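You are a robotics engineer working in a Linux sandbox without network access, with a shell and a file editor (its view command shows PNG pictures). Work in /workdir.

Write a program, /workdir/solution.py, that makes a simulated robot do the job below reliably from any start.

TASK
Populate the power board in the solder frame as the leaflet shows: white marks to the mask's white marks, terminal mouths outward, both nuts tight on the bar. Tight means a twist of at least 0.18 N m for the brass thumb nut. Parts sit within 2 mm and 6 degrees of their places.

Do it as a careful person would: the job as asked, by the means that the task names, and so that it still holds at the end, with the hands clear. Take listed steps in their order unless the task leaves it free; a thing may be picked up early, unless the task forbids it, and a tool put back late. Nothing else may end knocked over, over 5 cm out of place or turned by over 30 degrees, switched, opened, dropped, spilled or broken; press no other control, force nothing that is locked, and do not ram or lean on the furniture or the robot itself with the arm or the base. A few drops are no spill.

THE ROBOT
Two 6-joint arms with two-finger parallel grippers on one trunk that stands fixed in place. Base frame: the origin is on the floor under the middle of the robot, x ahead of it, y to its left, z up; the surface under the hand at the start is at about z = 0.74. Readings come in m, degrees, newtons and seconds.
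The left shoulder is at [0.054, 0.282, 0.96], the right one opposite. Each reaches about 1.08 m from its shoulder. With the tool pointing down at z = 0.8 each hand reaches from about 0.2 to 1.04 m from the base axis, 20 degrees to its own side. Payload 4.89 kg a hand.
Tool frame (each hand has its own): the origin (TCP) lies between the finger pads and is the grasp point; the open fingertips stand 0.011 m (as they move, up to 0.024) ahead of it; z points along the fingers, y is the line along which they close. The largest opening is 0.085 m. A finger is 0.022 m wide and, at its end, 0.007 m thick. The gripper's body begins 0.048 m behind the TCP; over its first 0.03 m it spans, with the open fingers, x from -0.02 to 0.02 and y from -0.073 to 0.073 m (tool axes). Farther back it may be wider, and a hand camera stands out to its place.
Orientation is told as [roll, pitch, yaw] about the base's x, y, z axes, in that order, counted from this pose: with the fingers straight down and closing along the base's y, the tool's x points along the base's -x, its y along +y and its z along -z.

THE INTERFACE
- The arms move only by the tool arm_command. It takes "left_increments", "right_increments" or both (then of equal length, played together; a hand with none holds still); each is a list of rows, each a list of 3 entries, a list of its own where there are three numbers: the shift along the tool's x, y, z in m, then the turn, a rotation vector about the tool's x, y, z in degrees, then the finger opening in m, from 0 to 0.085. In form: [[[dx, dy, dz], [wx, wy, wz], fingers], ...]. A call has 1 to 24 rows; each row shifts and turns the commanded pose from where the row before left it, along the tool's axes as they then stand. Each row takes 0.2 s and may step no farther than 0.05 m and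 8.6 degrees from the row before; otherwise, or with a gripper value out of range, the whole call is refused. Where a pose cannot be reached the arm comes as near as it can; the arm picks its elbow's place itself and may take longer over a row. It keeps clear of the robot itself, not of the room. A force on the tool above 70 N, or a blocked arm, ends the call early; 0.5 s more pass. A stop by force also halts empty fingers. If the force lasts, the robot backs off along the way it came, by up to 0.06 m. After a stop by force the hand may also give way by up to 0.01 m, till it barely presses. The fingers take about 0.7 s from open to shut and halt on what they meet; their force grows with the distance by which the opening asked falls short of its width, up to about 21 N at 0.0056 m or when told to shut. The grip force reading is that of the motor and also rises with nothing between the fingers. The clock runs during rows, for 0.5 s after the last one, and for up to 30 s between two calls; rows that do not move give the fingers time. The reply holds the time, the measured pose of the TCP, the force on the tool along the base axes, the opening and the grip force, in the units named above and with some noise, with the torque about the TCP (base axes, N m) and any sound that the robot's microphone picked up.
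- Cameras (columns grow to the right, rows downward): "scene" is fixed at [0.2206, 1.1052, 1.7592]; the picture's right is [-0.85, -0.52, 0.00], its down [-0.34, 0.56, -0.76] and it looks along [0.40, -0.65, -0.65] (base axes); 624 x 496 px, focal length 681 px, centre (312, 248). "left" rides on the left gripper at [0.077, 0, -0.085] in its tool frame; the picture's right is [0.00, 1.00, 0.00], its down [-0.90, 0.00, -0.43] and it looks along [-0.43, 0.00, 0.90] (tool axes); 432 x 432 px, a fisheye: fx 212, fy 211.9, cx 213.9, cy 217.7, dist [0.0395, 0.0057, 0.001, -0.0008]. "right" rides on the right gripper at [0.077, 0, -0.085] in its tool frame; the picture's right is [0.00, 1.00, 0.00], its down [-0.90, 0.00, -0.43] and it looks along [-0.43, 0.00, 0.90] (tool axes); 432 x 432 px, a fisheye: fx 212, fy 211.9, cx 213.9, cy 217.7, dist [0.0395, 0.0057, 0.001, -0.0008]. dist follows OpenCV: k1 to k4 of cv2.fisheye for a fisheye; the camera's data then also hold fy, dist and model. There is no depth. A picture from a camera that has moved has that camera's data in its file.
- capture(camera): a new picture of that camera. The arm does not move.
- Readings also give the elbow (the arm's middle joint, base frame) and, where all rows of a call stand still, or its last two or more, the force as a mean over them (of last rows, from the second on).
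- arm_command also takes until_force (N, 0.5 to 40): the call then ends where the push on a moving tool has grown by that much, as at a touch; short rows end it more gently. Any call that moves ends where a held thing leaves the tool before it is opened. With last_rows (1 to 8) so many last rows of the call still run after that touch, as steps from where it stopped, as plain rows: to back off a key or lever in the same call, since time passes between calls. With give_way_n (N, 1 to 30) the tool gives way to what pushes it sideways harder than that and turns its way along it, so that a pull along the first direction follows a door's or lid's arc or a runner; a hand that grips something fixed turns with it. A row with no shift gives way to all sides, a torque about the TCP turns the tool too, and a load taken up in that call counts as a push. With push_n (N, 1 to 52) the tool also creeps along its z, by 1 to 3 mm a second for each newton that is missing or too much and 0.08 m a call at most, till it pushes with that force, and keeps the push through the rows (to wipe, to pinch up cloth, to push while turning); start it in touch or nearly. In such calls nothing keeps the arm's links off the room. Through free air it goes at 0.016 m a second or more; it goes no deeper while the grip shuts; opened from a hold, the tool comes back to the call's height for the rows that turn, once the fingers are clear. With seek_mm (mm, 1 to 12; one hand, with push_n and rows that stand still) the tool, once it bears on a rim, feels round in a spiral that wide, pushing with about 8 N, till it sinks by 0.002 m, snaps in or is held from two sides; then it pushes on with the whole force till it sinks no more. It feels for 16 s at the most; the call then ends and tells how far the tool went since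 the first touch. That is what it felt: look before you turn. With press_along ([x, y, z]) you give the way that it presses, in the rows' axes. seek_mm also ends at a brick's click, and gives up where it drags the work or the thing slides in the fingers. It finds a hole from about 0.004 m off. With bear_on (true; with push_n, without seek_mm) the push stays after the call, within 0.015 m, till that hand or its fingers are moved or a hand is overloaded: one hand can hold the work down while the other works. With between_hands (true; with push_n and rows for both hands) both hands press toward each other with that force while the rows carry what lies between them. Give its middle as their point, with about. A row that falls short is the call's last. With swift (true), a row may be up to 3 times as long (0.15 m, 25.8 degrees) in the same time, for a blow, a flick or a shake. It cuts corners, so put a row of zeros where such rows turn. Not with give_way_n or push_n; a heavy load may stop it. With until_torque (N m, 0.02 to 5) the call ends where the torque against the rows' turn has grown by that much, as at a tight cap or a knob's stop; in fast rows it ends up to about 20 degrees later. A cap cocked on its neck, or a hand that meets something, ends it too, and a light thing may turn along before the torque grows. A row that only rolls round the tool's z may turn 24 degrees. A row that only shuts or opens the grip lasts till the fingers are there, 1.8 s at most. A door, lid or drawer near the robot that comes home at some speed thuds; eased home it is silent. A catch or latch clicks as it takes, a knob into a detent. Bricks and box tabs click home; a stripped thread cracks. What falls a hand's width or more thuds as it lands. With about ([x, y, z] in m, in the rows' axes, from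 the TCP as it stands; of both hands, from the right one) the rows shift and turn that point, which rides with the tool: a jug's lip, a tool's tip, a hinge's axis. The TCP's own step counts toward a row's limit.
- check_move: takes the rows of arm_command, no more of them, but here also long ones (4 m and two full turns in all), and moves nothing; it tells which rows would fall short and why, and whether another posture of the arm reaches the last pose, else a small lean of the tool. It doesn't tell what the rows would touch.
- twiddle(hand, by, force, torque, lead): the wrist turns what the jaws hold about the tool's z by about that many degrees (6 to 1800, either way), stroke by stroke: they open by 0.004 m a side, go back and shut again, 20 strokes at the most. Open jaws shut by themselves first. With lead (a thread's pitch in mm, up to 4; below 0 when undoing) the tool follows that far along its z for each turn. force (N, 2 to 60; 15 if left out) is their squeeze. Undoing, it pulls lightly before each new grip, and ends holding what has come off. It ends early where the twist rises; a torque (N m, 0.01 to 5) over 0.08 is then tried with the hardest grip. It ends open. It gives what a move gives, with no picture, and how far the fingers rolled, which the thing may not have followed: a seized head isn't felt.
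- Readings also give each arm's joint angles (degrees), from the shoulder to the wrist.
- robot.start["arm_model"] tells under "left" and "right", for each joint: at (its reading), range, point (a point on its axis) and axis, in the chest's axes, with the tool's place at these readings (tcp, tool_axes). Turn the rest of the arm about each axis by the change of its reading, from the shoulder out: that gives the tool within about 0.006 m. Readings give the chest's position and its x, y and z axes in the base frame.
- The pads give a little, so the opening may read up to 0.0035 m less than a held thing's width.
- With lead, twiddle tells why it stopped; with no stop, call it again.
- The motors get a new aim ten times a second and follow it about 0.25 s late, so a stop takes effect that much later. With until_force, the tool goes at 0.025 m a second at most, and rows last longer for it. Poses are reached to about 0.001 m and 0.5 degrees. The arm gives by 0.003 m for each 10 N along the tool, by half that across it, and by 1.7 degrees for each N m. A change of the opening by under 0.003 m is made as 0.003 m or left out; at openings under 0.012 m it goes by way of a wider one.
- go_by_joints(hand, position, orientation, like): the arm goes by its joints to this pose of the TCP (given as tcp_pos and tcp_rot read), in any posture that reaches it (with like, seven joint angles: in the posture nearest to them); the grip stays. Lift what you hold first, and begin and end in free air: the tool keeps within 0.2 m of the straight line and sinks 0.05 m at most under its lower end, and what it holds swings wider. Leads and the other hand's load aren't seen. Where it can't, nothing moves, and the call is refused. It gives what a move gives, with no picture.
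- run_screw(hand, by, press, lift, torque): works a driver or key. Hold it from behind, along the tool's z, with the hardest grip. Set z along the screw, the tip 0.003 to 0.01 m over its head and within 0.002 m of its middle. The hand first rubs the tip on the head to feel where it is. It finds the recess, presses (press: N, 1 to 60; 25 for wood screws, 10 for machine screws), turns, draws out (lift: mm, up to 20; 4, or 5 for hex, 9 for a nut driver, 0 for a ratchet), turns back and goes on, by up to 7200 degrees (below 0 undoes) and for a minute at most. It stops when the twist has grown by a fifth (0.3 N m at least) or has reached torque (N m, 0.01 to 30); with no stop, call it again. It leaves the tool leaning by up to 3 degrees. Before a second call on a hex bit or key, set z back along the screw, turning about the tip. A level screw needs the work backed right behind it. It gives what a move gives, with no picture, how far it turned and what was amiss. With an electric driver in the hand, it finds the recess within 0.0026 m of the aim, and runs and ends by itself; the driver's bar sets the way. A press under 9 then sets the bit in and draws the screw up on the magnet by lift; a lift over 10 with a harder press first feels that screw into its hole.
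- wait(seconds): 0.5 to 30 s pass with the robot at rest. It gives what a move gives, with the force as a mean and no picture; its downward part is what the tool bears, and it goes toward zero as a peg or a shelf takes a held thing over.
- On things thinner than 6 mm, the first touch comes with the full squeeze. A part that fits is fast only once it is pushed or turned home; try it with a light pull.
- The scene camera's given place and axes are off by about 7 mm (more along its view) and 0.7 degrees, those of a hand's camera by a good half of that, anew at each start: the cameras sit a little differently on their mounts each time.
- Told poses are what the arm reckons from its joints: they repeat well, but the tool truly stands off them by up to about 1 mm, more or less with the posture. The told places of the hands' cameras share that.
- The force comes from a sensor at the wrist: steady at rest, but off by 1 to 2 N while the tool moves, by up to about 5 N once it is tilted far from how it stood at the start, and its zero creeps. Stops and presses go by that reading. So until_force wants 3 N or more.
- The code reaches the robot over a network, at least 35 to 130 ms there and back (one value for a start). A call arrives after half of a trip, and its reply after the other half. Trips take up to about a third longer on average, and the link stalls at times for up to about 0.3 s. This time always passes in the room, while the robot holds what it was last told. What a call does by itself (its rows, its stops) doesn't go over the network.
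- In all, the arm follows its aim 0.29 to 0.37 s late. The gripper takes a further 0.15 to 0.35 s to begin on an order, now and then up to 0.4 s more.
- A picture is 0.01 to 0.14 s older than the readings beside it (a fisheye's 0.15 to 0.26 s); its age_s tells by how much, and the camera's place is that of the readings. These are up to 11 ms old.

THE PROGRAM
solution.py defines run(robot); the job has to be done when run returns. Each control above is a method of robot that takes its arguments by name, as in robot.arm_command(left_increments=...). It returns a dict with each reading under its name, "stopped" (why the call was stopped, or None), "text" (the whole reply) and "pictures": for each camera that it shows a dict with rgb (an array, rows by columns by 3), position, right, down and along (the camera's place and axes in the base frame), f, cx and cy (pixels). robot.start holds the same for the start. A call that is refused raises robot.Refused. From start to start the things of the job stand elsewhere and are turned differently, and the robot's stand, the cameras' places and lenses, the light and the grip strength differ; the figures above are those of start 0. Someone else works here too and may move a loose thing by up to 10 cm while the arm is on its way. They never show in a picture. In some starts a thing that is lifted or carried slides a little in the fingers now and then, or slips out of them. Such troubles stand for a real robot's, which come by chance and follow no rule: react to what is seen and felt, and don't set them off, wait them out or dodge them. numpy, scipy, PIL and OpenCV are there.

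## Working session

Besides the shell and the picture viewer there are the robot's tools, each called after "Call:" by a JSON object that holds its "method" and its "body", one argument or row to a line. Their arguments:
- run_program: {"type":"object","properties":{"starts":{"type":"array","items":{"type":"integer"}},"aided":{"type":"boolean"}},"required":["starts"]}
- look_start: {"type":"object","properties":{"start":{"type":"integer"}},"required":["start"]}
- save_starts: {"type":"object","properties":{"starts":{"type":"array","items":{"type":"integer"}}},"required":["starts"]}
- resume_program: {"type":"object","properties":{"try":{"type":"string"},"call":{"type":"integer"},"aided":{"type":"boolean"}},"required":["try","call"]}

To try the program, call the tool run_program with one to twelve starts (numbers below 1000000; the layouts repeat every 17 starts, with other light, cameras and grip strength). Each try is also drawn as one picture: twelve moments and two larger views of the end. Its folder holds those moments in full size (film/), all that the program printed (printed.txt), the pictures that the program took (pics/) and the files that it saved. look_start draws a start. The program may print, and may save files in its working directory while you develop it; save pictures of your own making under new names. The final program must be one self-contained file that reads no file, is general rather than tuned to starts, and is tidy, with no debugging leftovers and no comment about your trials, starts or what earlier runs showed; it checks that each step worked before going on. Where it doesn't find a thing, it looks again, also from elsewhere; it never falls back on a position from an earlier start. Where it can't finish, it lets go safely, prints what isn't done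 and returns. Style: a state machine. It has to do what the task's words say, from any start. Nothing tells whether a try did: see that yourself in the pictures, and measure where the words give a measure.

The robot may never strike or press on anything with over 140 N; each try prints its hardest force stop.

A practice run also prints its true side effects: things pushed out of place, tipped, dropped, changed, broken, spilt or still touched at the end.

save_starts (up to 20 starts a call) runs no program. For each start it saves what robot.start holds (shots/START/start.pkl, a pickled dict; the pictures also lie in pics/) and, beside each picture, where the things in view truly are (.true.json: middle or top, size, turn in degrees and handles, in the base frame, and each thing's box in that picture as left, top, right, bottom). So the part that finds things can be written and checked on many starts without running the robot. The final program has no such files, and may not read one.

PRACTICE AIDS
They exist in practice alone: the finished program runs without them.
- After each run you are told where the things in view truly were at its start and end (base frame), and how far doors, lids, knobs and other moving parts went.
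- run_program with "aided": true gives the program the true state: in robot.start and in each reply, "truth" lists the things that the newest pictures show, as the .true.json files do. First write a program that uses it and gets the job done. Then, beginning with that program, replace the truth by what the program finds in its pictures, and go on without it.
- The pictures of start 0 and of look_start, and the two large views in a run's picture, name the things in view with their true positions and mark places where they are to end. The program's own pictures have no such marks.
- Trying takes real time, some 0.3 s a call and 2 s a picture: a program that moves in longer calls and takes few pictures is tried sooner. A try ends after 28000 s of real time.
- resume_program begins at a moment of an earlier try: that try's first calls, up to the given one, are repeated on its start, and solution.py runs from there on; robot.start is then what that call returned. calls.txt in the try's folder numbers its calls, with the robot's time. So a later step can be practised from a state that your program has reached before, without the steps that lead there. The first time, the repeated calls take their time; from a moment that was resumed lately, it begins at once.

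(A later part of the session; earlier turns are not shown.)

```bash
cd /workdir && cat src/h_grips.py
```

```text
# ---------------------------------------------------------------- choosing grips

NO_WAY = -99.0
PICK_PLAY, PLACE_PLAY = 5 * MM, 2.5 * MM


@lru_cache
def gripper_points(width, play):
    """Points on the edges of a gripper that stands open by play around a thing of this width."""
    points = []
    for k, piece in enumerate(gripper_pieces(width + play)):
        faces = ConvexHull(piece).simplices
        for a, b in {tuple(sorted(pair)) for pair in np.vstack([faces[:, :2], faces[:, 1:], faces[:, ::2]])}:
            if k < 2 and min(piece[a, 2], piece[b, 2]) < piece[:, 2].max() and np.any(piece[a, :2] != piece[b, :2]):
                continue
            step = 0.0025 if k < 4 else 0.008 if k < 11 else 0.02
            points.append(np.linspace(piece[a], piece[b], int(np.linalg.norm(piece[a] - piece[b]) / step) + 2))
    points = np.vstack(points) + (tip_reach(width) - tip_reach(width + play)) * Z
    return points[np.unique(np.round(points / (1.2 * MM)), axis=0, return_index=True)[1]]


@lru_cache
def gripper_boxes(width):
    """Middles and half sizes of boxes that hold the gripper as it comes, shuts, opens and leaves."""
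    boxes = []
    for k, (shut, wide) in enumerate(zip(gripper_pieces(width), gripper_pieces(width + 8 * MM))):
        both, margin = np.vstack([shut, wide, wide - 0.025 * Z]), (0.7 if k < 4 else 3) * MM
        boxes.append([(both.max(0) + both.min(0)) / 2, np.ptp(both, axis=0) / 2 + margin])
    return np.array(boxes, np.float32).transpose(1, 0, 2)


def grippers_clear(steps, width, other_width, count=None, spare=0.0):
    """For a stack of poses of one gripper in the frame of another: do their first pieces stay apart?"""
    def parted(R, t, mine, theirs):
        centres, sizes = theirs[0] @ R.transpose(0, 2, 1) + t[:, None], theirs[1] @ abs(R).transpose(0, 2, 1)
        return (abs(centres[:, None] - mine[0][:, None]) > sizes[:, None] + mine[1][:, None] + spare).any(3)

    a, b = gripper_boxes(width)[:, :count], gripper_boxes(other_width)[:, :count]
    R, t = steps[:, :3, :3].astype(np.float32), steps[:, :3, 3].astype(np.float32)
    back = parted(R.transpose(0, 2, 1), -np.einsum("nij,ni->nj", R, t), b, a)
    return (parted(R, t, a, b) | back.transpose(0, 2, 1)).all((1, 2))


class Grips:
    """Ways to hold a thing: tool poses in its frame, the width between the pads, and how firm the hold is."""

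    def __init__(self, tools, widths, merits):
        self.tools, self.widths, self.merits = np.array(tools), np.array(widths), np.array(merits)

    def __getitem__(self, chosen):
        return Grips(self.tools[chosen], self.widths[chosen], self.merits[chosen])


def contact_patch(solid, closing):
    """Points of the face that a pad bears on, moved to the solid's middle plane."""
    across, depth = np.cross(Z, closing), solid @ closing
    face = solid[depth > depth.max() - 0.45 * MM] @ np.array([across, Z]).T
    grid = block(np.arange(-24, 24.1), np.arange(-23.5, 40), [0])[:, :2] * MM + [face[:, 0].mean(), 0]
    grid = grid[inside(face, grid, 0.2 * MM)]
    return grid[:, :1] * across + grid[:, 1:] * Z + (depth.max() + depth.min()) / 2 * closing


def hold_merit(patch, tools, width):
    """For a stack of tool poses: how well the pads hold this patch against turning and pushing."""
    p = np.einsum("npi,nij->npj", patch - tools[:, None, :3, 3], tools[:, :3, :3])
    depth = np.minimum(11 * MM - abs(p[..., 0]), tip_reach(width) - p[..., 2])
    weight = (depth > MM) * (p[..., 2] > tip_reach(width) - 0.036) + 1e-9
    middle = weight @ patch / weight.sum(1)[:, None]
    spread = np.sqrt(np.sum(weight * np.sum((patch - middle[:, None]) ** 2, 2), 1) / weight.sum(1))
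    lever = np.linalg.norm((middle - patch.mean(0))[:, :2], axis=1)
    merit = np.minimum(spread / (4.5 * MM), 1) + 0.5 * np.minimum(depth.max(1) / (8 * MM), 1) - lever / (25 * MM)
    return np.where((depth.max(1) > 3.5 * MM) & (spread > 1.8 * MM), merit, NO_WAY)


@lru_cache
def grips_of(kind):
    tools, widths, merits = [], [], []
    tilts = range(-180, 180, 15) if kind in PARTS else range(-50, 51, 10)
    for closing, solid in kind.faces:
        width, patch = round(float(np.ptp(solid @ closing)), 4), contact_patch(solid, closing)
        width = next((known for known in set(widths) if abs(known - width) < 0.5 * MM), width)
        poses = []
        for tilt in tilts:
            T = axes(closing, -Z, patch.mean(0)) @ turn(Y, tilt)
            first = put(inv(T), patch)[:, 2].min() - 0.5 * MM - tip_reach(width)
            poses += [T @ shift(aside * MM, 0, first + depth * MM)
                      for aside in range(-16, 17, 4) for depth in (5, 7.5, 10, 13, 16, 20, 25)]
        poses = np.array(poses)
        merit = hold_merit(patch, poses, width)
        poses, merit = poses[merit > 0], merit[merit > 0]
        poses, merit = np.concatenate([poses, poses @ turn(Z, 180)]), np.tile(merit, 2)
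        for other in kind.solids:
            if not inside(other, patch.mean(0)[None])[0]:
                corners = np.vstack(gripper_pieces(width)) if kind in LARGE else gripper_points(width, 0.0)[::2]
                points = corners @ poses[:, :3, :3].transpose(0, 2, 1) + poses[:, None, :3, 3]
                clear = (points[..., 2].min(1) > other[:, 2].max() + 3 * MM if kind in LARGE
                         else ~inside(other, points, 0.2 * MM).any(1))
                poses, merit = poses[clear], merit[clear]
        tools, widths, merits = tools + list(poses), widths + [width] * len(poses), merits + list(merit)
    if kind.borders:
        tools = np.array(tools)
        stripe_shows = np.clip(1.5 * unit(tools[:, :2, :3] @ LENS)[:, 0], -1, 0) * (tools[:, 2, 2] < -0.55)
        merits = merits - 0.3 * stripe_shows - 0.15
    return Grips(tools, widths, merits)


def grips_for(thing):
    """The grips of its kind; on a round thing that lies, so turned that some of them close level."""
    grips, up = grips_of(thing.kind), thing.T[2, :3]
    if not thing.kind.borders or abs(up[2]) > 0.9:
        return grips
    return Grips(turn(Z, np.degrees(np.arctan2(up[1], up[0]))) @ grips.tools, grips.widths, grips.merits)


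def ease(side, tools):
    """For a stack of tool poses: up to 0 the more easily the arm takes them, NO_WAY if it cannot."""
    q = posture(side, tools)
    value = (np.minimum(q["spare"] / 0.03, 1) - 1) * 0.25 - (q["roll"] / 166) ** 4 * 0.2 - (q["swing"] / 72) ** 4 * 0.3
    return np.where(reaches(side, tools), value, NO_WAY)


def rate(side, T, grips, relief, play, enough):
    """How good each grip is for taking or leaving a thing at pose T; enough is the room that would do."""
    tools = T @ grips.tools
    tilt = np.degrees(np.arccos(np.clip(-tools[:, 2, 2], -1, 1)))
    value = np.full(len(tools), NO_WAY)
    k = np.flatnonzero(tilt < 56)
    value[k] = (grips.merits[k] - 0.8 * (tilt[k] / 45) ** 2 - 0.6 * abs(tools[k, 2, 1]) * (T[2, 2] < 0.9)
                + np.minimum(ease(side, tools[k]), ease(side, raised(tools[k], 0.03))))
    for width in np.unique(grips.widths):
        points = gripper_points(width, play)
        for sample in (points[points[:, 2] > points[:, 2].max() - MM], points[::7], points) if relief else ():
            k = np.flatnonzero((value > NO_WAY / 2) & (grips.widths == width))
            room = np.concatenate([relief.room(tools[part], sample) for part in np.array_split(k, len(k) // 800 + 1)])
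            value[k] += np.where(room > 0, (np.minimum(room / enough, 1) - 1) * (sample is points), NO_WAY)
    return value


def rate_pick(side, thing, grips, relief):
    return rate(side, thing.T, grips, relief, PICK_PLAY, 4 * MM)


def rate_place(side, goals, grips, relief, sink=1.2 * MM, play=PLACE_PLAY):
    """For each grip, the value of the best of these equally good goals, and which that is.

    sink and play are what is kept in hand for a grip that turns out deeper or wider than it was meant.
    """
    values = np.array([rate(side, raised(goal, -sink), grips, relief, play, 2 * MM) for goal in goals])
    return values.max(0), values.argmax(0)


def meeting(left, right, station):
    """Given both tools' poses in a held thing's frame: its easiest pose over the station, or None."""
    down, across = unit(left[:3, 2] + right[:3, 2]), unit(right[:3, 2] - left[:3, 2])
    poses = np.array([turn(Z, a) @ turn(Y, b) @ turn(X, c) @ axes(Y, -Z) @ inv(axes(across, down))
                      for a in (0, 20, -20, 40, -40) for b in (0, 20, -20, 40, -40) for c in (0, 15, -15)])
    corners = np.vstack([put(tool, np.vstack(gripper_pieces(0.04))) for tool in (left, right)])
    poses[:, :3, 3] = station
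    poses[:, 2, 3] = SAFE - (poses[:, 2, :3] @ corners.T).min(1)
    value = -0.003 * np.array([angle_between(poses[0], T) for T in poses]) - 3 * (poses[:, 2, 3] - SAFE)
    for side, tool in zip(SIDES, (left, right)):
        value += np.minimum(ease(side, poses @ tool), ease(side, poses @ tool @ shift(0, 0, -0.09)))
    return poses[np.argmax(value)] if value.max() > NO_WAY / 2 else None


def spread_sample(values, count):
    """Indices of usable values: all of the best ones, and ever fewer of the rest."""
    order = np.argsort(-values)[:np.sum(values > NO_WAY / 2)]
    return order[np.unique((np.linspace(0, 1, count) ** 2 * (len(order) - 1)).astype(int))] if len(order) else order


def best_handover(side, giving, give_values, taking, take_values, station, spare=0.0):
    """The best pair of grips for passing a thing from this side's hand to the other: (value, give, take, pose)."""
    givers = spread_sample(give_values, 260)
    takers = spread_sample(take_values, 260 if len(givers) > 20 else 3000)
    a, b = (index.ravel() for index in np.meshgrid(givers, takers))
    facing = np.sum(giving.tools[a, :3, 2] * taking.tools[b, :3, 2], 1)
    value = give_values[a] + take_values[b] - 0.4 * facing ** 2
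    order = np.argsort(-value)
    order = order[(facing[order] < 0.58) & (facing[order] > -0.72)]
    tries = 0
    for chunk in np.array_split(order, len(order) // 1500 + 1):
        steps = np.linalg.inv(giving.tools[a[chunk]]) @ taking.tools[b[chunk]]
        widths = np.c_[giving.widths[a[chunk]], taking.widths[b[chunk]]]
        clear = np.ones(len(chunk), bool)
        for pair in np.unique(widths, axis=0):
            for count in (4, None):
                k = clear & (widths == pair).all(1)
                clear[k] = grippers_clear(steps[k], *pair, count, spare)
        for k in chunk[clear]:
            tools = [giving.tools[a[k]], taking.tools[b[k]]]
            T, tries = meeting(*(tools if side == "left" else tools[::-1]), station), tries + 1
            if T is not None:
                return value[k], a[k], b[k], T
            if tries > 60:
                return None
    return None


def other_side(side):
    return SIDES[side == "left"]


def plan_carry(world, thing, goals, station=None, sink=1.2 * MM):
    """The best first grip for bringing a thing to one of the goals: (value, side, grip), or None.

    With a station, the thing may be passed from hand to hand there.
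    """
    grips = grips_for(thing)
    here, there = Relief(world, thing.at, thing), Relief(world, goals[0][:3, 3], thing)
    picks = {side: rate_pick(side, thing, grips, here) for side in SIDES}
    places = {side: rate_place(side, goals, grips, there, sink)[0] for side in SIDES}
    plans = []
    for side in SIDES:
        direct = picks[side] + places[side]
        plans.append((direct.max(), side, np.argmax(direct)))
        if station is not None:
            pair = best_handover(side, grips, picks[side], grips, places[other_side(side)], station, MM)
            plans += [(pair[0] - 0.7, side, pair[1])] if pair else []
    value, side, k = max(plans)
    return (value, side, grips[[k]]) if value > NO_WAY / 2 else None


def open_space(world, skip=(), foam_too=True):
    """A chart of how far each cell is from the table's edge and from the things on it."""
    free = world.table.astype(np.uint8)
    for thing in world.things:
        if thing not in skip and (foam_too or thing.kind is not FOAM):
            paint(free, thing.T, thing.kind.corners, 0)
    for pad in [] if foam_too else world.all(FOAM):
        rim = np.zeros_like(free)
        paint(rim, pad.T, FOAM.corners, 1)
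        free[rim > cv2.erode(rim, disc(0.002))] = 0
    return cv2.distanceTransform(free, cv2.DIST_L2, 5) * CHART_STEP


def middle_ground(points):
    """Up to 0 the better both arms reach these points from above."""
    return -sum(np.maximum(np.linalg.norm(points[..., :2] - HIP[:2] * [1, s], axis=-1) - 0.84, 0) for s in (1, -1)) * 6


def choose_station(world):
    """A place that both arms reach and where a part that slips lands on the table, off the frame."""
    points = chart_points(0.0)
    space = open_space(world, [thing for thing in world.things if thing.kind is not FRAME])
    value = np.minimum(space, 0.09) * 12 + middle_ground(points) - 2.5 * abs(points[..., 1]) - (points[..., 0] < 0.64)
    return points[np.unravel_index(np.argmax(value), CHART_SHAPE)]


def resting_spots(world, kind, lie, skip, count=1200):
    """Poses, turned from lie about the upright, at which a thing lies free; and how good each is."""
    small = kind in PARTS
    space, ground = open_space(world, skip, not small), world.heights(world.all(FOAM))
    corners = put(pose(lie[:3, :3]), kind.corners)
    rim = along_loop(corners[hull_order(corners[:, :2])] * [1, 1, 0], 0.008)[0]
    cells = chart_points(ground)[::5, ::5][space[::5, ::5] > 0.008]
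    liking = middle_ground(cells) * (1 if small else 0.2) - np.linalg.norm((cells - lie[:3, 3])[:, :2], axis=1)
    turns = np.array([turn(Z, yaw) for yaw in range(0, 360, 30 if small else 15)])
    room = np.array([space[chart_cells(cells[:, None] + put(T, np.vstack([rim, rim * 0.7, rim * 0.35])))].min(1)
                     for T in turns])
    k, cell = np.nonzero(room > 0.005)
    values = np.minimum(room[k, cell] / (0.03 if small else 0.015), 1) + liking[cell]
    best = np.argsort(-values)[:count * 3:3]
    poses = turns[k[best]] @ lie
    poses[:, :3, 3] = cells[cell[best]] - corners[:, 2].min() * Z
    return poses, values[best]


def best_reach(side, poses, grips, values):
    """For a stack of poses of a thing: the best value that this arm gets there with one of these grips."""
    k = spread_sample(values, 40)
    tools = poses[:, None] @ grips.tools[k]
    return np.max(values[k] + ease(side, tools), 1, initial=NO_WAY)


def plan_shift(world, thing, goals, station):
    """A free spot to put a thing down first, from which it can be brought to a goal: (spot, plan), or None."""
    grips = grips_for(thing)
    poses, values = resting_spots(world, thing.kind, thing.T, [thing] * (thing.kind in LARGE))
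    here = Relief(world, thing.at, thing)
    values = values + np.maximum(*(best_reach(side, poses, grips, rate_pick(side, thing, grips, here))
                                   for side in SIDES))
    if goals and thing.kind in LARGE:
        there = Relief(world, goals[0][:3, 3], thing)
        ends = {side: rate_place(side, goals, grips, there)[0] for side in SIDES}
        values = values + np.maximum(*(best_reach(side, poses, grips, ends[side]) for side in SIDES))
    was, tried = thing.T, []
    for spot in poses[np.argsort(-values)[:np.sum(values > NO_WAY / 2)]]:
        if len(tried) < 6 and all(apart(spot, T) > 0.03 or angle_between(spot, T) > 40 for T in tried):
            tried.append(spot)
            plan, thing.T = plan_carry(world, thing, [spot], sink=-MM), spot
            onward = plan and (not goals or plan_carry(world, thing, goals, station))
            thing.T = was
            if onward:
                return spot, plan
    return None


def choose_gazes(world, side, target, distance, count, facing=0 * Z):
    """Tool poses that show a point from well spread sides, in the order of the wrist's roll; and their worth."""
    choices = [(yaw, tilt, distance * far) for yaw in range(-180, 180, 20) for tilt in (-10, 5, 20, 32, 44)
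               for far in (1, 1.2, 1.5)]
    tools = np.array([gaze(target, *choice) for choice in choices])
    points = gripper_points(WIDEST, 0.0)[::3]
    value = ease(side, tools) - np.array([abs(tilt - 20) / 60 + 1.2 * (far / distance - 1) for _, tilt, far in choices])
    low = (tools[:, 2, :3] @ points.T).min(1) + tools[:, 2, 3]
    value[(low < LOW) | (world.leaflet_room(points @ tools[:, :3, :3].transpose(0, 2, 1)
                                            + tools[:, None, :3, 3]).min(1) < 0.012)] = NO_WAY
    rays = unit(tools[:, :3, :3] @ LENS + tools[:, :3, 3] - target)
    tops = world.heights([thing for thing in world.things if thing.kind in LARGE or thing.distance(target) > 0])
    sights = target + block((-0.007, 0.007), (-0.007, 0.007), [0])[:, None, None] + rays[:, None] * np.arange(0.012, 0.08, 0.004)[:, None]
    value += 3 * rays @ facing - 2 * (tops[chart_cells(sights)] > sights[..., 2] - TABLE).any(2).mean(0)
    chosen, spread, worth = [], np.ones(len(tools)), 0.0
    while len(chosen) < count and value.max() > NO_WAY / 2:
        chosen.append(np.argmax(value + 2.2 * spread))
        worth += 3 + value[chosen[-1]] + 2.2 * spread[chosen[-1]]
        spread = np.minimum(spread, np.linalg.norm(rays - rays[chosen[-1]], axis=1) * (count / 3.3))
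        value[chosen[-1]] = NO_WAY
    return sorted(tools[chosen], key=lambda T: posture(side, T)["roll"]), worth
```

```bash
cd /workdir && cat src/d_kinds.py src/e_finding.py
```

```text
# ---------------------------------------------------------------- what the things look like (sizes in mm)

LEAD = 4.5
WHITE, DARK = (1, 1, 1), (-1, -1, -1)
HALF_TURNS = [np.eye(4), turn(Z, 180), turn(X, 180), turn(Y, 180)]
BOX_RESTS = [np.eye(4), turn(X, 90), turn(Y, 90)]


def brick(width, depth, height, at=(0, 0, 0)):
    return block((-width / 2, width / 2), (-depth / 2, depth / 2), (-height / 2, height / 2)) + at


def slab(width, depth, z0, z1, at=(0, 0)):
    return brick(width, depth, z1 - z0, (*at, (z0 + z1) / 2))


class Cue:
    """A sign of how a thing is turned: some spots are lighter than others (or than a level) by about step."""

    def __init__(self, light, dark, normal, step=60.0, image="light", slack=-0.2):
        self.light, self.dark = (spots if np.isscalar(spots) else np.array(spots) * MM for spots in (light, dark))
        self.normal, self.step, self.image, self.slack = np.array(normal, float), step, image, slack
        self.middle = (self.dark if np.isscalar(light) else self.light).mean(0)

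    def judge(self, views, T):
        """For a stack of poses: near 1 where the sign shows, below 0 where it should show and does not."""
        total, weights = 0.0, 0.25
        for view in views:
            ray = view.eye - T[:, :3, :3] @ self.middle - T[:, :3, 3]
            weight = np.clip(np.sum(unit(ray) * (T[:, :3, :3] @ self.normal), 1) + self.slack, 0, 0.5)
            weight *= np.minimum(0.16 / np.linalg.norm(ray, axis=1), 1.2) ** 2
            levels = []
            for spots in (self.light, self.dark):
                if not np.isscalar(spots):
                    uv = view.project(spots @ T[:, :3, :3].transpose(0, 2, 1) + T[:, None, :3, 3])
                    weight = weight * view.clear(uv).all(1)
                    spots = view.read(view.map(self.image), uv).mean(1)
                levels.append(spots)
            total = total + weight * (np.clip((levels[0] - levels[1]) / self.step, -0.3, 1.3) - 0.3)
            weights = weights + weight
        return total / weights


class Stripe:
    """A white stripe on a round thing, about its -x: on a ring of spots it spans half degrees to either side."""

    STEP = 3
    TURNS = [flip @ turn(Z, angle) for flip in HALF_TURNS[::2] for angle in range(0, 360, 3)]

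    def __init__(self, radius, heights, half, on_top=False):
        outward = around(np.arange(180.0, 540, self.STEP))[:, None]
        self.spots = (outward * radius + np.array(heights)[:, None] * Z) * MM
        self.normals, self.half = outward * 0 + Z if on_top else outward, round(half / self.STEP)

    def judge(self, views, T):
        """Like a cue's, for a pose in all TURNS."""
        return np.concatenate([self.votes(views, base) for base in T[::len(self.spots)]])

    def votes(self, views, T):
        def ahead(values, steps):
            return np.array([np.roll(values, -k) for k in steps])

        spots, total, weights = put(T, self.spots), 0.0, 0.25
        for view in views:
            uv, ray = view.project(spots), view.eye - spots
            clear = view.clear(uv)
            light = np.sum(view.read(view.map("light"), uv) * clear, 1) / np.maximum(clear.sum(1), 1)
            seen = np.mean(clear * np.clip(np.sum(unit(ray) * (self.normals @ T[:3, :3].T), 2) - 0.45, 0, 0.4), 1)
            seen *= min(0.16 / np.linalg.norm(ray.mean((0, 1))), 1.2) ** 2
            for side in (1, -1):
                within, beyond = (side * (self.half + way * np.arange(1, 5)) for way in (-1, 1))
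                rise = np.log(ahead(light, within).mean(0) + 15) - np.log(ahead(light, beyond).mean(0) + 15)
                weight = ahead(seen, np.r_[within[:2], beyond[:2]]).min(0) * (ahead(seen, [within[3], beyond[3]]).min(0) > 0)
                total, weights = total + weight * (np.clip(rise / 1.1, -0.3, 1.8) - 0.3), weights + weight
            dark = ahead(seen * np.clip((70 - light) / 30, 0, 1), range(2 - self.half, self.half - 1)).mean(0)
            total, weights = total - 2 * dark, weights + dark
        return total / weights


class Border:
    """A straight border of white print: its ends, the way out of the white, and its face's normal."""

    def __init__(self, start, end, outward, normal):
        self.points, self.outward, self.normal = np.linspace(start, end, 16) * MM, outward, normal
        self.slack, self.steepest = ((-1, -0.5, 0, 0.5, 1), 0.3) if normal[2] else ((0,), 0.5)

    def contrast(self, view, T):
        """For a stack of poses: from 0 to 1, how sharply the picture steps from white to dark along the border."""
        def pixels(step):
            return view.project((self.points + step * self.outward) @ T[:, :3, :3].transpose(0, 2, 1) + T[:, None, :3, 3])

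        uv, light = pixels(0.0), view.map("light")
        along = unit(uv[:, -1:] - uv[:, :1])
        out = along[..., ::-1] * [1, -1]
        out = out * np.sign(np.sum(out * (pixels(MM) - uv), -1, keepdims=True))
        ray = unit(view.eye - T[:, :3, :3] @ self.points.mean(0) - T[:, :3, 3])
        seen = view.clear(uv) * np.clip((np.sum(ray * (T[:, :3, :3] @ self.normal), 1) - self.steepest) * 12, 0, 1)[:, None]
        deep = view.read(light, pixels(-1.8 * MM))
        rises = [np.minimum(view.read(light, uv + (k - 0.8) * out), 1.3 * deep) - view.read(light, uv + (k + 0.8) * out)
                 for k in self.slack]
        return np.max([np.mean(seen * np.sqrt(np.clip(rise - 8, 0, 150) / 150), 1) for rise in rises], 0)


def lead_cue(leads, bottom):
    on = np.array([[x, y, bottom - z] for x, y in leads for z in (2.0, 2.8, 3.6)])
    return Cue(on, np.vstack([on + 3.5 * X, on - 3.5 * X]), -Z, 25.0, "ridge", 0.25)


def band_cue(width, depth, top):
    across = np.linspace(-0.35, 0.35, 5) * depth
    return Cue(block(np.array([2.2, 3.8]) - width / 2, across, [top]),
               block([7.6 - width / 2, width / 2 - 1.8], across, [top]), Z)


class Kind:
    """A sort of thing.

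    solids: its convex pieces, with their shades; edges: what shows in a picture; colour: its colour names;
    turns: the turns that keep its outline, told apart by the cues; rests: how it may lie on a table;
    borders: the print that tells a round thing's turn more finely;
    faces: for each closing direction of a grip, the solid that the pads bear on;
    alike: the turns about its upright axis that make no difference.
    """

    def __init__(self, name, colour, solids, edges=None, cues=(), turns=HALF_TURNS[:2], rests=BOX_RESTS[:1],
                 faces=(), leads=(), borders=(), pale=None, alike=(0,), shades=None):
        self.name, self.colour, self.cues, self.rests, self.pale = name, colour, cues, rests, pale
        self.shades = shades or [colour.split()[0]] * len(solids)
        self.solids = [solid * MM for solid in solids]
        self.edges, self.borders = edges or [Body(solid) for solid in solids], list(borders)
        self.turns, self.alike = np.array(turns), alike
        self.faces = [(around(angle), solid * MM) for angle, solid in faces]
        corners = np.vstack(self.solids)
        self.bottom, self.top = corners[:, 2].min(), corners[:, 2].max()
        tips = [[x * MM, y * MM, self.bottom - LEAD * MM] for x, y in leads]
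        self.corners = np.vstack([corners] + tips)
        self.radius = np.linalg.norm(self.corners[:, :2], axis=1).max()
        self.round = len(faces) > 2


def box_part(name, colour, size, leads, cues, turns=HALF_TURNS, **more):
    body = brick(*size)
    return Kind(name, colour, [body], [Body(brick(*(np.array(size) - 0.4)))], cues + [lead_cue(leads, -size[2] / 2)],
                turns, BOX_RESTS, [(0, body), (90, body)], leads, **more)


def can_part(name, colour, diameter, height, pitch):
    r, h = diameter / 2, height / 2
    body, leads = drum(r, -h, h, 48), [(-pitch, 0), (pitch, 0)]
    cues = [Stripe(r, np.linspace(6.5 - h, h - 2.5, 9), 30), Stripe(0.78 * r, [h], 42, True), lead_cue(leads, -h)]
    borders = [Border(around(180.0 + 30 * s) * r + (6 - h) * Z, around(180.0 + 30 * s) * r + (h - 2) * Z,
                      around(180.0 + 120 * s), around(180.0 + 30 * s)) for s in (1, -1)]
    borders.append(Border((-0.58 * r, -0.6 * r, h), (-0.58 * r, 0.6 * r, h), X, Z))
    return Kind(name, colour, [body], [Body(drum(r - 0.15, 0.1 - h, h - 0.1, 48))], cues, Stripe.TURNS, BOX_RESTS[:2],
                [(angle, body) for angle in range(0, 180, 15)], leads, borders, pale="white black")


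def choke_part():
    base = slab(26, 17, -15.25, -6.25)
    ring = np.vstack([around(np.arange(0, 360, 12))[:, [0, 2, 1]] * (7.8 + 4.7 * np.cos(a)) + [0, 4.7 * np.sin(a), 2.75]
                      for a in np.radians(np.arange(-90, 91, 30))])
    disc = drum(12.5, -5, 5)[:, [0, 2, 1]] + [0, 0, 2.75]
    rests = [np.eye(4), turn(X, 102), turn(X, -102), turn(Y, 90), turn(Y, -90)]
    return Kind("choke", "black green orange", [base, disc], [Body(base), Body(ring)], turns=HALF_TURNS[:1],
                rests=rests, faces=[(0, base), (90, disc)], leads=block((-8, 8), (-5, 5), [0])[:, :2], alike=(0, 180))


def nut_part():
    head = drum(13, -5, 5)
    cues = [Cue(drum(4.6, z, z, 4), [[0, 0, z]], np.sign(z) * Z, 1.0, "brass") for z in (5, -11)]
    return Kind("nut", "brass", [head, drum(6, -11, -5)], [Body(drum(12.8, -5, 5))], cues, HALF_TURNS[::2],
                [np.eye(4), turn(X, 90), turn(X, 55)], [(angle, head) for angle in range(0, 180, 30)],
                alike=range(0, 360, 30))


BIG = can_part("large capacitor", "black", 25, 35, 5)
PURPLE = can_part("purple capacitor", "purple", 18, 27, 3.75)
CHOKE, NUT = choke_part(), nut_part()
RELAY = box_part("relay", "black", (29, 14, 22), block((-10.6, 4, 10.5), (-3.8, 3.8), [0])[:, :2],
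                 [band_cue(29, 14, 11)], pale="white")
TRANSFORMER = box_part("transformer", "blue", (33, 28, 27), [(-10, -10), (-10, 10), (7, -10), (7, 10)],
                       [band_cue(33, 28, 13.5)], [turn(X, a) @ T for a in (0, 90) for T in HALF_TURNS], pale="white")
FILM = box_part("film capacitor", "red", (27, 12, 22), [(-11, 0), (11, 0)],
                [Cue(block(range(-8, 9, 2), [6 * s], (1.5, 2.8)), block(range(-8, 9, 2), [6 * s], (-1.5, -2.8)),
                     s * Y, 35.0) for s in (1, -1)], alike=(0, 180))
TERMINAL = box_part("terminal", "grey", (24, 15, 22), [(-7.5, 2.5), (0, 2.5), (7.5, 2.5)],
                    [Cue(110.0, block((-10.8, -3.75, 3.75, 10.8), (-5, 0, 5), [11]), Z),
                     Cue(block((-10, -3.75, 3.75, 10), (-5, -2), [-11]), 40.0, -Z),
                     Cue(block((-7.5, 0, 7.5), [-7.5], (7, 8.5)), block((-7.5, 0, 7.5), [-7.5], (-3, -1)), -Y),
                     Cue(block((-7.5, 0, 7.5), [7.5], (-3, -1)), 40.0, Y)],
                    [turn(Y, a) @ T for a in (0, 90) for T in HALF_TURNS])
PARTS = {CHOKE: 1, BIG: 2, FILM: 2, TRANSFORMER: 1, PURPLE: 2, TERMINAL: 2, RELAY: 2, NUT: 2}

# The frame's axes: x along its length, y away from the posts, z up from the table.
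LEDGE, BOARD_TOP, PLATE_TOP, MASK_TOP, SHOULDER, BAR_TOP, STUD_TOP = 8.4, 10.0, 13.0, 18.0, 37.3, 47.3, 59.0
POSTS = [(-128, -44), (128, -44)]
PINS = [(-107.6, 36), (107.6, 36)]
HEAT_SINK = (0, 44)

# The leaflet's step, the part, the middle of its window, and the turn that brings mark to mark or mouth outward.
WINDOWS = [(4, CHOKE, (43, 43), 0), (4, BIG, (-43, 43), 90), (4, BIG, (-80, 43), 90),
           (5, FILM, (80, 43), 0), (5, FILM, (-30, 0), 90), (5, TRANSFORMER, (-70, 0), 0),
           (6, PURPLE, (38, 0), 180), (6, PURPLE, (76, 0), 90),
           (7, TERMINAL, (-75, -44), 0), (7, TERMINAL, (75, -44), 0), (7, RELAY, (-26, -44), 0), (7, RELAY, (26, -44), 0)]


def window_outline(kind, at, yaw):
    width, depth = np.ptp(kind.solids[0][:, :2], axis=0) / MM + 0.6
    return circle(width, at) if kind.round else oblong(*((depth, width) if yaw % 180 else (width, depth)), at)


def frame_kind():
    posts = [drum(7.5, PLATE_TOP, SHOULDER, 24, at) for at in POSTS]
    solids = [slab(46, 168, 0, PLATE_TOP, (119 * s, 0)) for s in (1, -1)]
    solids += [slab(284, 24, 0, PLATE_TOP, (0, 72 * s)) for s in (1, -1)]
    solids += [slab(284, 10, 0, 19, (0, 79 * s)) for s in (1, -1)] + posts
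    solids += [drum(2.6, SHOULDER, STUD_TOP, 8, at) for at in POSTS] + [drum(2, PLATE_TOP, 25, 8, at) for at in PINS]
    edges = [Rim(oblong(192, 120), [(0, 3), (0, 8)], DARK, hole=True)]
    edges += [Rim(oblong(284, 10, (0, 79 * s)), [(0, 19)], WHITE) for s in (1, -1)] + [Body(post) for post in posts]
    label = np.arange(-28, 29, 4)
    cues = [Cue(block(label, [79], [19]), block(label, [-79], [19]), Z),
            Cue(block((-128, 128), (-47, -41), [SHOULDER]), block((-128, 128), (47, 41), [SHOULDER]), Z)]
    return Kind("frame", "slate", solids, edges, cues, shades=["black grey"] * 12)


def board_kind():
    sink = slab(34, 20, 1.6, 33.6, HEAT_SINK)
    spots = block((-12, -6, 0, 6, 12), (40, 44, 48), [12])
    return Kind("board", "green", [slab(200, 128, 0, 1.6), sink],
                [Rim(oblong(200, 128), [(0, 1.6), (0, 0)], None), Body(sink, DARK, 1.5)],
                [Cue(spots * [1, -1, 1], spots, Z, 30.0)], faces=[(0, sink), (90, sink)], shades=["green", "black grey"])


def mask_kind():
    knob = drum(10, 15, 35)
    edges = [Rim(oblong(230, 136), [(0, 5), (0, 0)], (1, 0, -1)), Body(knob, DARK, 1.2)]
    edges += [Rim(window_outline(*window[1:]), [(0, 2.6), (0, 0)], (1, 0, -1), hole=True) for window in WINDOWS]
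    label = block(np.arange(-22, 23, 4), (-64.5, -59.5), [5])
    return Kind("mask", "orange", [slab(230, 136, 0, 5), knob], edges, [Cue(label, label * [1, -1, 1], Z)],
                faces=[(angle, knob) for angle in range(0, 180, 15)], shades=["orange", "black"])


def bar_kind():
    body = slab(274, 16, 0, 10)
    return Kind("bar", "blue", [body, slab(170, 12, -4, 0)], [Body(body, step=1.5)], turns=HALF_TURNS[:1],
                faces=[(90, slab(40, 16, 0, 10))], alike=(0, 180))


FRAME, BOARD, MASK, BAR = frame_kind(), board_kind(), mask_kind(), bar_kind()
FOAM = Kind("foam", "pink", [slab(178, 116, 0, 11)], [Rim(oblong(170, 108), [(0, 11)], (0, -1, 0))],
            turns=HALF_TURNS[:1])
LEAFLET_WIDTH, LEAFLET_HEIGHT, LEAFLET_RUN = 427, 260, 150


# ---------------------------------------------------------------- finding things in pictures

TABLE = 0.74
CHART_CORNER, CHART_STEP, CHART_SHAPE = np.array([0.48, -0.72]), 0.002, (400, 780)
CHART_GRID = (np.stack(np.indices(CHART_SHAPE), -1) * CHART_STEP + CHART_CORNER).astype(np.float32)


def chart_points(height):
    return np.dstack([CHART_GRID, np.zeros(CHART_SHAPE, np.float32) + np.float32(TABLE + height)])


def chart_cells(points):
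    """The (row, column) of the table chart under each point."""
    cells = np.round((np.asarray(points)[..., :2] - CHART_CORNER) / CHART_STEP).astype(int)
    return tuple(np.clip(cells[..., i], 0, CHART_SHAPE[i] - 1) for i in (0, 1))


def chart(views, height, colour):
    """The evidence for a colour at some height over the table, from all views; steep views count most."""
    points = chart_points(height)
    total, weights = np.zeros(CHART_SHAPE, np.float32), np.full(CHART_SHAPE, 2e-3, np.float32)
    for view in views:
        near = np.argwhere(unit(view.eye - points[::4, ::4])[..., 2] > 0.55) * 4
        if len(near):
            part = tuple(slice(near[:, i].min(), near[:, i].max() + 1) for i in (0, 1))
            uv = view.project(points[part])
            weight = view.clear(uv) * np.maximum(unit(view.eye - points[part])[..., 2] - 0.55, 0) ** 2
            weights[part] += weight
            total[part] += weight * view.read(view.map(colour), uv)
    return total / weights


def paint(image, T, corners, value=1.0, margin=0.0):
    """Fill the outline of a convex body, seen from above, into a chart."""
    cells = ((put(T, corners)[:, :2] - CHART_CORNER) / CHART_STEP)[:, ::-1]
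    rim = [np.round(cells[hull_order(cells)] * 8).astype(np.int32)]
    cv2.fillPoly(image, rim, value, shift=3)
    if margin:
        cv2.polylines(image, rim, True, value, int(2 * margin / CHART_STEP) + 1, shift=3)


def disc(radius):
    return cv2.getStructuringElement(cv2.MORPH_ELLIPSE, (2 * int(round(radius / CHART_STEP)) + 1,) * 2)


def match_shape(evidence, filled, empty, yaws):
    """The level pose at which some solids best cover the evidence and others stay off it, and how well (up to 1)."""
    half = 2 * int(np.abs(np.vstack(empty)[:, :2]).max() / CHART_STEP * 0.72) + 1
    middle = CHART_CORNER + (half - 0.5) * CHART_STEP

    def coarse(image):
        return cv2.resize(image, None, fx=0.5, fy=0.5, interpolation=cv2.INTER_AREA)

    best, evidence = (None, -9.0), coarse(evidence)
    for yaw in yaws:
        shapes = np.zeros((2, 2 * half, 2 * half), np.float32)
        for shape, solids in zip(shapes, (filled, empty)):
            for solid in solids:
                paint(shape, flat(*middle, 0, yaw), solid)
        on, off = coarse(shapes[0]), coarse(np.maximum(shapes[1] - shapes[0], 0))
        score = cv2.filter2D(evidence, -1, 0.65 * on / on.sum() - 0.35 * off / off.sum(), borderType=cv2.BORDER_CONSTANT)
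        cell = np.unravel_index(np.argmax(score), score.shape)
        if score[cell] > best[1]:
            best = (flat(*(CHART_CORNER + (2 * np.array(cell) + 0.5) * CHART_STEP), TABLE, yaw), score[cell])
    return best


def match_flat(kind, evidence):
    """Where a large flat thing lies on a chart of its colour, but for a half turn."""
    wider = [solid + np.sign(solid - solid.mean(0)) * 0.012 for solid in kind.solids]
    T, score = match_shape(evidence, kind.solids, wider, np.arange(0, 180, 3))
    return shift(0, 0, -kind.bottom) @ T, score


def nudged(T, x):
    """The pose, shifted and turned about its own origin by a small step along the outer axes."""
    return pose(twist(x)[:3, :3] @ T[:3, :3], T[:3, 3] + x[:3])


def refine(kind, T, views, play, lean, reaches_px=(4, 3, 2, 1.5)):
    """Fit a pose to the edges, free by about play (m) along and lean (rad) about the base's axes."""
    spread = np.r_[np.broadcast_to(play, 3), np.broadcast_to(lean, 3)]
    x, share = fit_outline(views, kind.edges, lambda x, k: nudged(T, x), spread, reaches_px)
    return nudged(T, x), share


def orient(kind, T, views, trust=0.0):
    """Of the poses with this outline, the one that the cues speak for, and by how much over any unlike one."""
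    if not kind.cues:
        return T, 9.0
    poses = T @ kind.turns
    alike = np.array([turn(Z, yaw)[:3, :3] for yaw in kind.alike])

    def nearness(P):
        traces = np.einsum("kij,nij->kn", P[:3, :3] @ alike, poses[:, :3, :3]).max(0)
        return np.maximum(1 - np.arccos(np.clip((traces - 1) / 2, -1, 1)) / 0.7, 0)

    votes = sum(cue.judge(views, poses) for cue in kind.cues) + trust * nearness(T) - 1e-3 * (np.arange(len(poses)) > 0)
    best = poses[np.argmax(votes)]
    lead = votes.max() - votes[nearness(best) == 0].max()
    if kind.borders:
        yaws = np.arange(-28, 28.5)
        best, turns = T if trust and angle_between(best, T) < 32 else best, np.array([turn(Z, yaw) for yaw in yaws])
        contrast = sum(border.contrast(view, poses) for view in views
                       for poses in [refine(kind, best, [view], 0.15 * MM, 1e-4, (2, 1.5))[0] @ turns]
                       for border in kind.borders)
        best = best @ turns[np.argmax(np.convolve(contrast, [0.25, 0.5, 0.25], "same") - 0.08 * (yaws / 12) ** 2)]
    return best, lead


def part_evidence(view, kind):
    """Like the view's map of the kind's colour, but its print does not count against it."""
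    if not kind.pale:
        return view.map(kind.colour)
    return np.maximum(view.map(kind.colour), 0.6 * view.map(kind.pale) - 0.4)


def inside(corners, points, margin=0.0):
    planes = ConvexHull(corners).equations
    near = ((points >= corners.min(0) - margin) & (points <= corners.max(0) + margin)).all(-1)
    near[near] = (points[near] @ planes[:, :-1].T + planes[:, -1]).max(-1) <= margin
    return near


VOXEL = 1.5 * MM


@lru_cache
def postures_of(kind):
    """The ways a part may lie or lean: rotations, leans, the origin's height, and voxels just in and outside it."""
    cloud = np.random.default_rng(0).uniform(-0.026, 0.026, (20000, 3))
    depth = [np.any([inside(solid, cloud, margin * MM) for solid in kind.solids], 0) for margin in (-3, -1, 2, 4)]
    tips = [(0, 0)] + [(lean, way) for lean in (14, 28) for way in range(0, 360, 60)]
    ways = [(turn(Z, yaw) @ turn(around(float(way)), lean) @ rest, lean) for rest in kind.rests
            for yaw in range(0, 1 if kind.round and abs(rest[2, 2]) > 0.99 else 180 if kind.cues else 360, 15)
            for lean, way in tips]
    probes = [np.array([np.round(put(R, points) / VOXEL) for R, _ in ways], np.int32)
              for points in (cloud[depth[1] & ~depth[0]][:70], cloud[depth[3] & ~depth[2]][:50])]
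    heights = np.array([-put(R, np.vstack(kind.solids))[:, 2].min() for R, _ in ways])
    return [R for R, _ in ways], np.array([lean for _, lean in ways]), heights, *probes


def guesses(kind, views, near, floor, ground):
    """Rough poses at which the part fills the space that has its colour in all views.

    First those at which it may lean on something as high as the ground, then those at which it rests on the floor.
    """
    corner = np.r_[near[:2] - 0.042, TABLE - 0.012]
    shape = (58, 58, int((ground + 0.066) / VOXEL) + 2)
    voxels = (np.stack(np.indices(shape), -1) * VOXEL + corner).reshape(shape[0], -1, 3).astype(np.float32)
    total, seen, least = 0.0, 0.3, 1.0
    for view in views:
        uv = view.project(voxels)
        value, clear = view.read(part_evidence(view, kind), uv), view.clear(uv)
        total, seen, least = total + value * clear, seen + clear, np.minimum(least, np.where(clear, value, 1))
    fill, spill = (total / seen).ravel().astype(np.float32), least.ravel().astype(np.float32)
    strides = np.array([shape[1] * shape[2], shape[2], 1], np.int32)
    rotations, leans, heights, within, without = postures_of(kind)

    def best_place(k, cells, low=-0.0015, high=ground + 0.006):
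        lift = corner[2] + cells[:, 2] * VOXEL - TABLE - heights[k]
        cells = cells[(lift > low - VOXEL / 2) & (lift <= high + VOXEL / 2)]
        if not len(cells):
            return -9.0, np.zeros(3), np.eye(4)
        start = (cells @ strides)[:, None]
        score = (fill.take(start + within[k] @ strides, mode="clip").mean(1)
                 - 0.5 * spill.take(start + without[k] @ strides, mode="clip").mean(1))
        cell = cells[np.argmax(score)]
        at = corner + cell * VOXEL
        at[2] = TABLE + heights[k] + low if low == high else at[2]
        return score.max() - 0.002 * leans[k], cell, shift(at) @ rotations[k]

    def distinct(places, count):
        chosen = []
        for _, _, T in sorted(places, key=lambda place: -place[0])[:80]:
            if len(chosen) < count and all(outline_gap(kind, T, other) > 0.0028 for other in chosen):
                chosen.append(T)
        return chosen

    level, area = np.flatnonzero(leans == 0), block(*[range(20, 38, 2)] * 2, range(shape[2])).astype(np.int32)
    resting = [best_place(k, area, lift, lift) for k in level for lift in (floor, floor + LEAD * MM)
               if lift == floor or rotations[k][2, 2] > 0.99 and not kind.round]
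    middle = max((best_place(k, area) for k in level), key=lambda place: place[0])[1]
    area = (middle + block(*[range(-3, 4)] * 3)).astype(np.int32)
    return distinct([best_place(k, area) for k in range(len(leans))], 4), distinct(resting, 2)


def outline_gap(kind, A, B, ways=unit(np.random.default_rng(1).normal(size=(60, 3)))):
    """How far apart the surfaces of a part at two poses lie at most."""
    a, b = ((put(T, np.vstack(kind.solids)) @ ways.T).max(0) for T in (A, B))
    return abs(a - b).max()


def likeness(kind, T, views):
    """For each view, from -1 to 1: does the part's colour fill its outline and end there?"""
    marks = []
    for view in views:
        points, _, outward = Body(np.vstack([edge.corners for edge in kind.edges]) / MM).edges(put(inv(T), view.eye))
        rings = np.stack([points * 0.3, points * 0.65, points - 1.5 * MM * outward, points + 2.2 * MM * outward])
        uv = view.project(put(T, rings))
        value, clear = view.read(part_evidence(view, kind), uv), view.clear(uv)
        marks.append(np.sum(value * clear * [[0.15], [0.2], [0.3], [-0.35]]) / len(points) / max(clear.mean(), 0.5))
    return np.array(marks)


def locate_part(kind, views, near, floor, ground):
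    """The best pose of a part of this kind near a point, and its merit (above 1 for a good fit)."""
    leaning, resting = guesses(kind, views, near, floor, ground)
    fits = [(*refine(kind, T, views, 0.002, 0.12, (3, 2, 1.5)), 0.0) for T in leaning]
    fits += [(*refine(kind, T, views, (0.002, 0.002, 0.0002), (0.005, 0.005, 0.12)), 0.1) for T in resting]
    return max(((T, share + bonus + likeness(kind, T, views).mean()) for T, share, bonus in fits),
               key=lambda fit: fit[1])
```

```bash
cd /workdir && cat src/b_robot_model.py; cat dev/crops.py dev/rep.py dev/base.py
```

```text
# ---------------------------------------------------------------- the arms and the grippers

SIDES = ("left", "right")
HAND_DOWN = np.diag([-1.0, 1.0, -1.0])
LENS = np.array([0.077, 0.0, -0.085])
LENS_AXES = np.array([[0, 1, 0], [-0.9027, 0, -0.4302], [-0.4302, 0, 0.9027]]).T
HIP = np.array([0.06, 0.42, 0.96])
UPPER_ARM, FOREARM, ARM_OFFSET, WRIST_LINK, TOOL_LENGTH = 0.425, 0.392, 0.134, 0.1, 0.242
WIDEST = 0.085


def tool_pose(position, rpy):
    return pose(Rotation.from_euler("xyz", rpy, degrees=True).as_matrix() @ HAND_DOWN, position)


def posture(side, T):
    """Inverse kinematics for a stack of tool poses: the joints that matter and the places of the links."""
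    mirror = np.array([1, 1 if side == "left" else -1, 1])
    x, z = T[..., :3, 0] * mirror, T[..., :3, 2] * mirror
    centre = T[..., :3, 3] * mirror - TOOL_LENGTH * z - HIP
    radius = np.maximum(np.hypot(centre[..., 0], centre[..., 1]), ARM_OFFSET)
    heading = np.degrees(np.arctan2(centre[..., 1], centre[..., 0]) + np.arcsin(ARM_OFFSET / radius))
    out, across = around(heading), around(heading + 90)
    link = unit(np.cross(z, across))
    wrist = centre - WRIST_LINK * link
    far, high = np.sum(wrist * out, -1), wrist[..., 2]
    stretch = np.hypot(far, high)
    bend = np.arccos(np.clip((stretch ** 2 - UPPER_ARM ** 2 - FOREARM ** 2) / (2 * UPPER_ARM * FOREARM), -1, 1))
    lean = np.arctan2(far, high) - np.arctan2(FOREARM * np.sin(bend), UPPER_ARM + FOREARM * np.cos(bend))
    elbow = UPPER_ARM * (out * np.sin(lean)[..., None] + Z * np.cos(lean)[..., None])
    return dict(spare=np.minimum(UPPER_ARM + FOREARM - stretch, stretch - 0.25),
                swing=np.degrees(np.arcsin(np.clip(np.sum(z * across, -1), -1, 1))),
                nod=np.degrees(np.arctan2(link[..., 2], np.sum(link * out, -1))),
                roll=np.degrees(np.arctan2(np.sum(x * np.cross(z, link), -1), -np.sum(x * link, -1))),
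                centre=(centre + HIP) * mirror, wrist=(wrist + HIP) * mirror,
                elbow=(elbow + HIP) * mirror, across=across * mirror)


def reaches(side, T, spare=0.006):
    q = posture(side, T)
    return (q["spare"] > spare) & (abs(q["swing"]) < 72) & (abs(q["nod"]) < 80) & (abs(q["roll"]) < 166)


def tip_reach(gap):
    """How far the fingertips stand ahead of the TCP at this opening."""
    return np.sqrt(0.0571 ** 2 - (gap / 2 - 0.0055) ** 2) - 0.0325


def block(xs, ys, zs):
    return np.array([[x, y, z] for x in xs for y in ys for z in zs], float)


def drum(radius, z0, z1, sides=32, at=(0, 0)):
    ring = around(np.arange(sides) * 360 / sides) * radius + [*at, 0]
    return np.vstack([ring + z0 * Z, ring + z1 * Z])


def gripper_pieces(gap):
    """The gripper as convex pieces (their corners in the tool frame); the two pads come first."""
    h, tip = gap / 2 / MM, tip_reach(gap) / MM
    knuckle = -68 - 20 * (gap / WIDEST) ** 1.3
    finger = [
        block((-11, 11), (h, h + 7), (tip - 38, tip)),
        np.vstack([block((-8, 8), (h + 6, h + 11.5), [tip - 5.5]), block((-9, 9), (h + 6, h + 14.5), (tip - 15, tip - 38))]),
        np.vstack([block((-10, 10), (h + 6, h + 14.5), [tip - 29]),
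                   block((-13.5, 13.5), (h + 1, h + 31), (tip - 47, tip - 56))]),
        np.vstack([block((-18, 18), (h + 1.5, h + 14), (tip - 39, tip - 50)), block((-20, 20), (7, 20), (-72, -84))]),
        np.vstack([block((-12, 12), (h + 19, h + 31), (tip - 46, tip - 56)),
                   block((-12, 12), (30, 69), (knuckle - 7, knuckle + 6))])]
    pieces = [piece * [1, sign, 1] for piece in finger for sign in (1, -1)]
    pieces += [np.vstack([block((-17, 17), (-22, 22), [-51]), block((-20, 20), (-42, 42), (-82, -100))]),
               drum(39, -290, -97, 12),
               block((-58, -30), (-20, 20), (-140, -88)),
               block((-17, 17), (-17, 17), (-36, -2)) @ LENS_AXES.T + LENS / MM,
               np.vstack([block([36], (-8, 8), (-132, -118)), block([85], (-8, 8), (-108, -94))])]
    return [piece * MM for piece in pieces]

import sys; exec(open('/workdir/dev/base.py').read())
C=[cv2.imdecode(c,1) for c in pickle.load(open(f'/workdir/runs/{sys.argv[1]}/crops.pkl','rb'))]; print(len(C))
if len(sys.argv)>2: C=C[int(sys.argv[2]):int(sys.argv[3])]
save('/workdir/v/a.png',tile(C[:48],8))
# replay a run offline (robot replies as recorded) and show the log: rep.py RUN FROMCALL [TOCALL] [grep]
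import sys,re
exec(open('/workdir/dev/harness.py').read()); LOG[0]=io.StringIO(); CFG['CROPS']=True
to=int(sys.argv[3]) if len(sys.argv)>3 else 1e9
rd=sys.argv[1]; n0=int(sys.argv[2])
CFG.pop('STOP',0)
snaps=[(k,s) for k,s,b in stream(f'/workdir/runs/{rd}/snaps.pkl') if n0<=k<to]
calls={k:(name,kw,r) for k,name,kw,r in stream(f'/workdir/runs/{rd}/calls.pkl')}; calls[0]=calls[min(calls)]
want=sys.argv[5].split(',') if len(sys.argv)>5 else None
for k,s,b in stream(f'/workdir/runs/{rd}/snaps.pkl'):
    if n0<=k<to and (s in want if want else s not in('choose','plan','carry','look_again')):
        j=loads(b,Rec(None,k,calls))
        try: log('   ->',getattr(j,s)())
        except (Stop,Setback) as e: log('STOP',e)
for l in LOG[0].getvalue().split('\n'):
    if re.search(sys.argv[4] if len(sys.argv)>4 else '.',l): _print(l[:170])
if CROPS: save('/workdir/v/a.png',tile(CROPS[:48],8))
import glob, pickle, sys, json, time
for _f in sorted(glob.glob('/workdir/src/[a-y]_*.py')): exec(compile(open(_f).read(), _f, 'exec'))
np.set_printoptions(precision=3,suppress=True,linewidth=170)
def save(p, im): cv2.imwrite(p, np.ascontiguousarray(np.clip(im,0,255).astype(np.uint8)[:, :, ::-1]))
def tile(ims, n):
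    ims=[np.clip(i,0,255).astype(np.uint8) for i in ims]
    h=max(i.shape[0] for i in ims); w=max(i.shape[1] for i in ims)
    ims=[np.pad(i,((0,h-i.shape[0]),(0,w-i.shape[1]),(0,0))) for i in ims]
    while len(ims)%n: ims.append(np.zeros_like(ims[0]))
    return np.vstack([np.hstack(ims[i:i+n]) for i in range(0,len(ims),n)])
def ortho(v,T,w,h,res):
    u,vv=np.meshgrid((np.arange(w)-(w-1)/2)*res,-(np.arange(h)-(h-1)/2)*res)
    return v.read(v.rgb,v.project(put(T,np.stack([u,vv,0*u],-1))),cv2.INTER_CUBIC)
def zoom(v,at,size=0.06,n=300,things=(),marks=(),free=False,text=None):
    """virtual pinhole crop; things = [(T,pieces)]"""
    at=np.array(at,float); a=unit(at-v.eye); up=Z if abs(a[2])<0.97 else X
    ex=unit(np.cross(a,up)); ey=np.cross(a,ex); res=size/n
    u,w=np.meshgrid((np.arange(n)-(n-1)/2)*res,(np.arange(n)-(n-1)/2)*res)
    uv=v.project(at+u[...,None]*ex+w[...,None]*ey); im=v.read(v.rgb,uv,cv2.INTER_CUBIC)
    if free: im[~v.clear(uv)]=im[~v.clear(uv)]*0.7+[0,0,70]
    im=np.clip(im,0,255).astype(np.uint8).copy(); D=np.linalg.norm(at-v.eye)
    def px(P): q=P-v.eye; return np.c_[q@ex,q@ey]/(q@a)[:,None]*D/res+(n-1)/2
    for T,pcs in things:
        for p in pcs:
            for q in px(put(T,p.edges(put(inv(T),v.eye))[0])): cv2.circle(im,(int(q[0]*8),int(q[1]*8)),5,(0,255,0),-1,cv2.LINE_AA,3)
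    if len(marks):
        for q in px(np.array(marks)): cv2.circle(im,(int(q[0]*8),int(q[1]*8)),16,(255,0,255),1,cv2.LINE_AA,3)
    if text: cv2.putText(im,text,(3,12),0,0.4,(255,255,0),1,cv2.LINE_AA)
    return im
def own(c,he,gap=0.085,margin=2):
    v=View(c,he); tool=v.told@inv(pose(LENS_AXES,LENS))
    return v.without([put(tool,p) for p in gripper_pieces(gap)[:11]],margin)
Border.edges=lambda s,eye:(s.points[:16*(unit(eye-s.points[8])@s.normal>.2)],)
```

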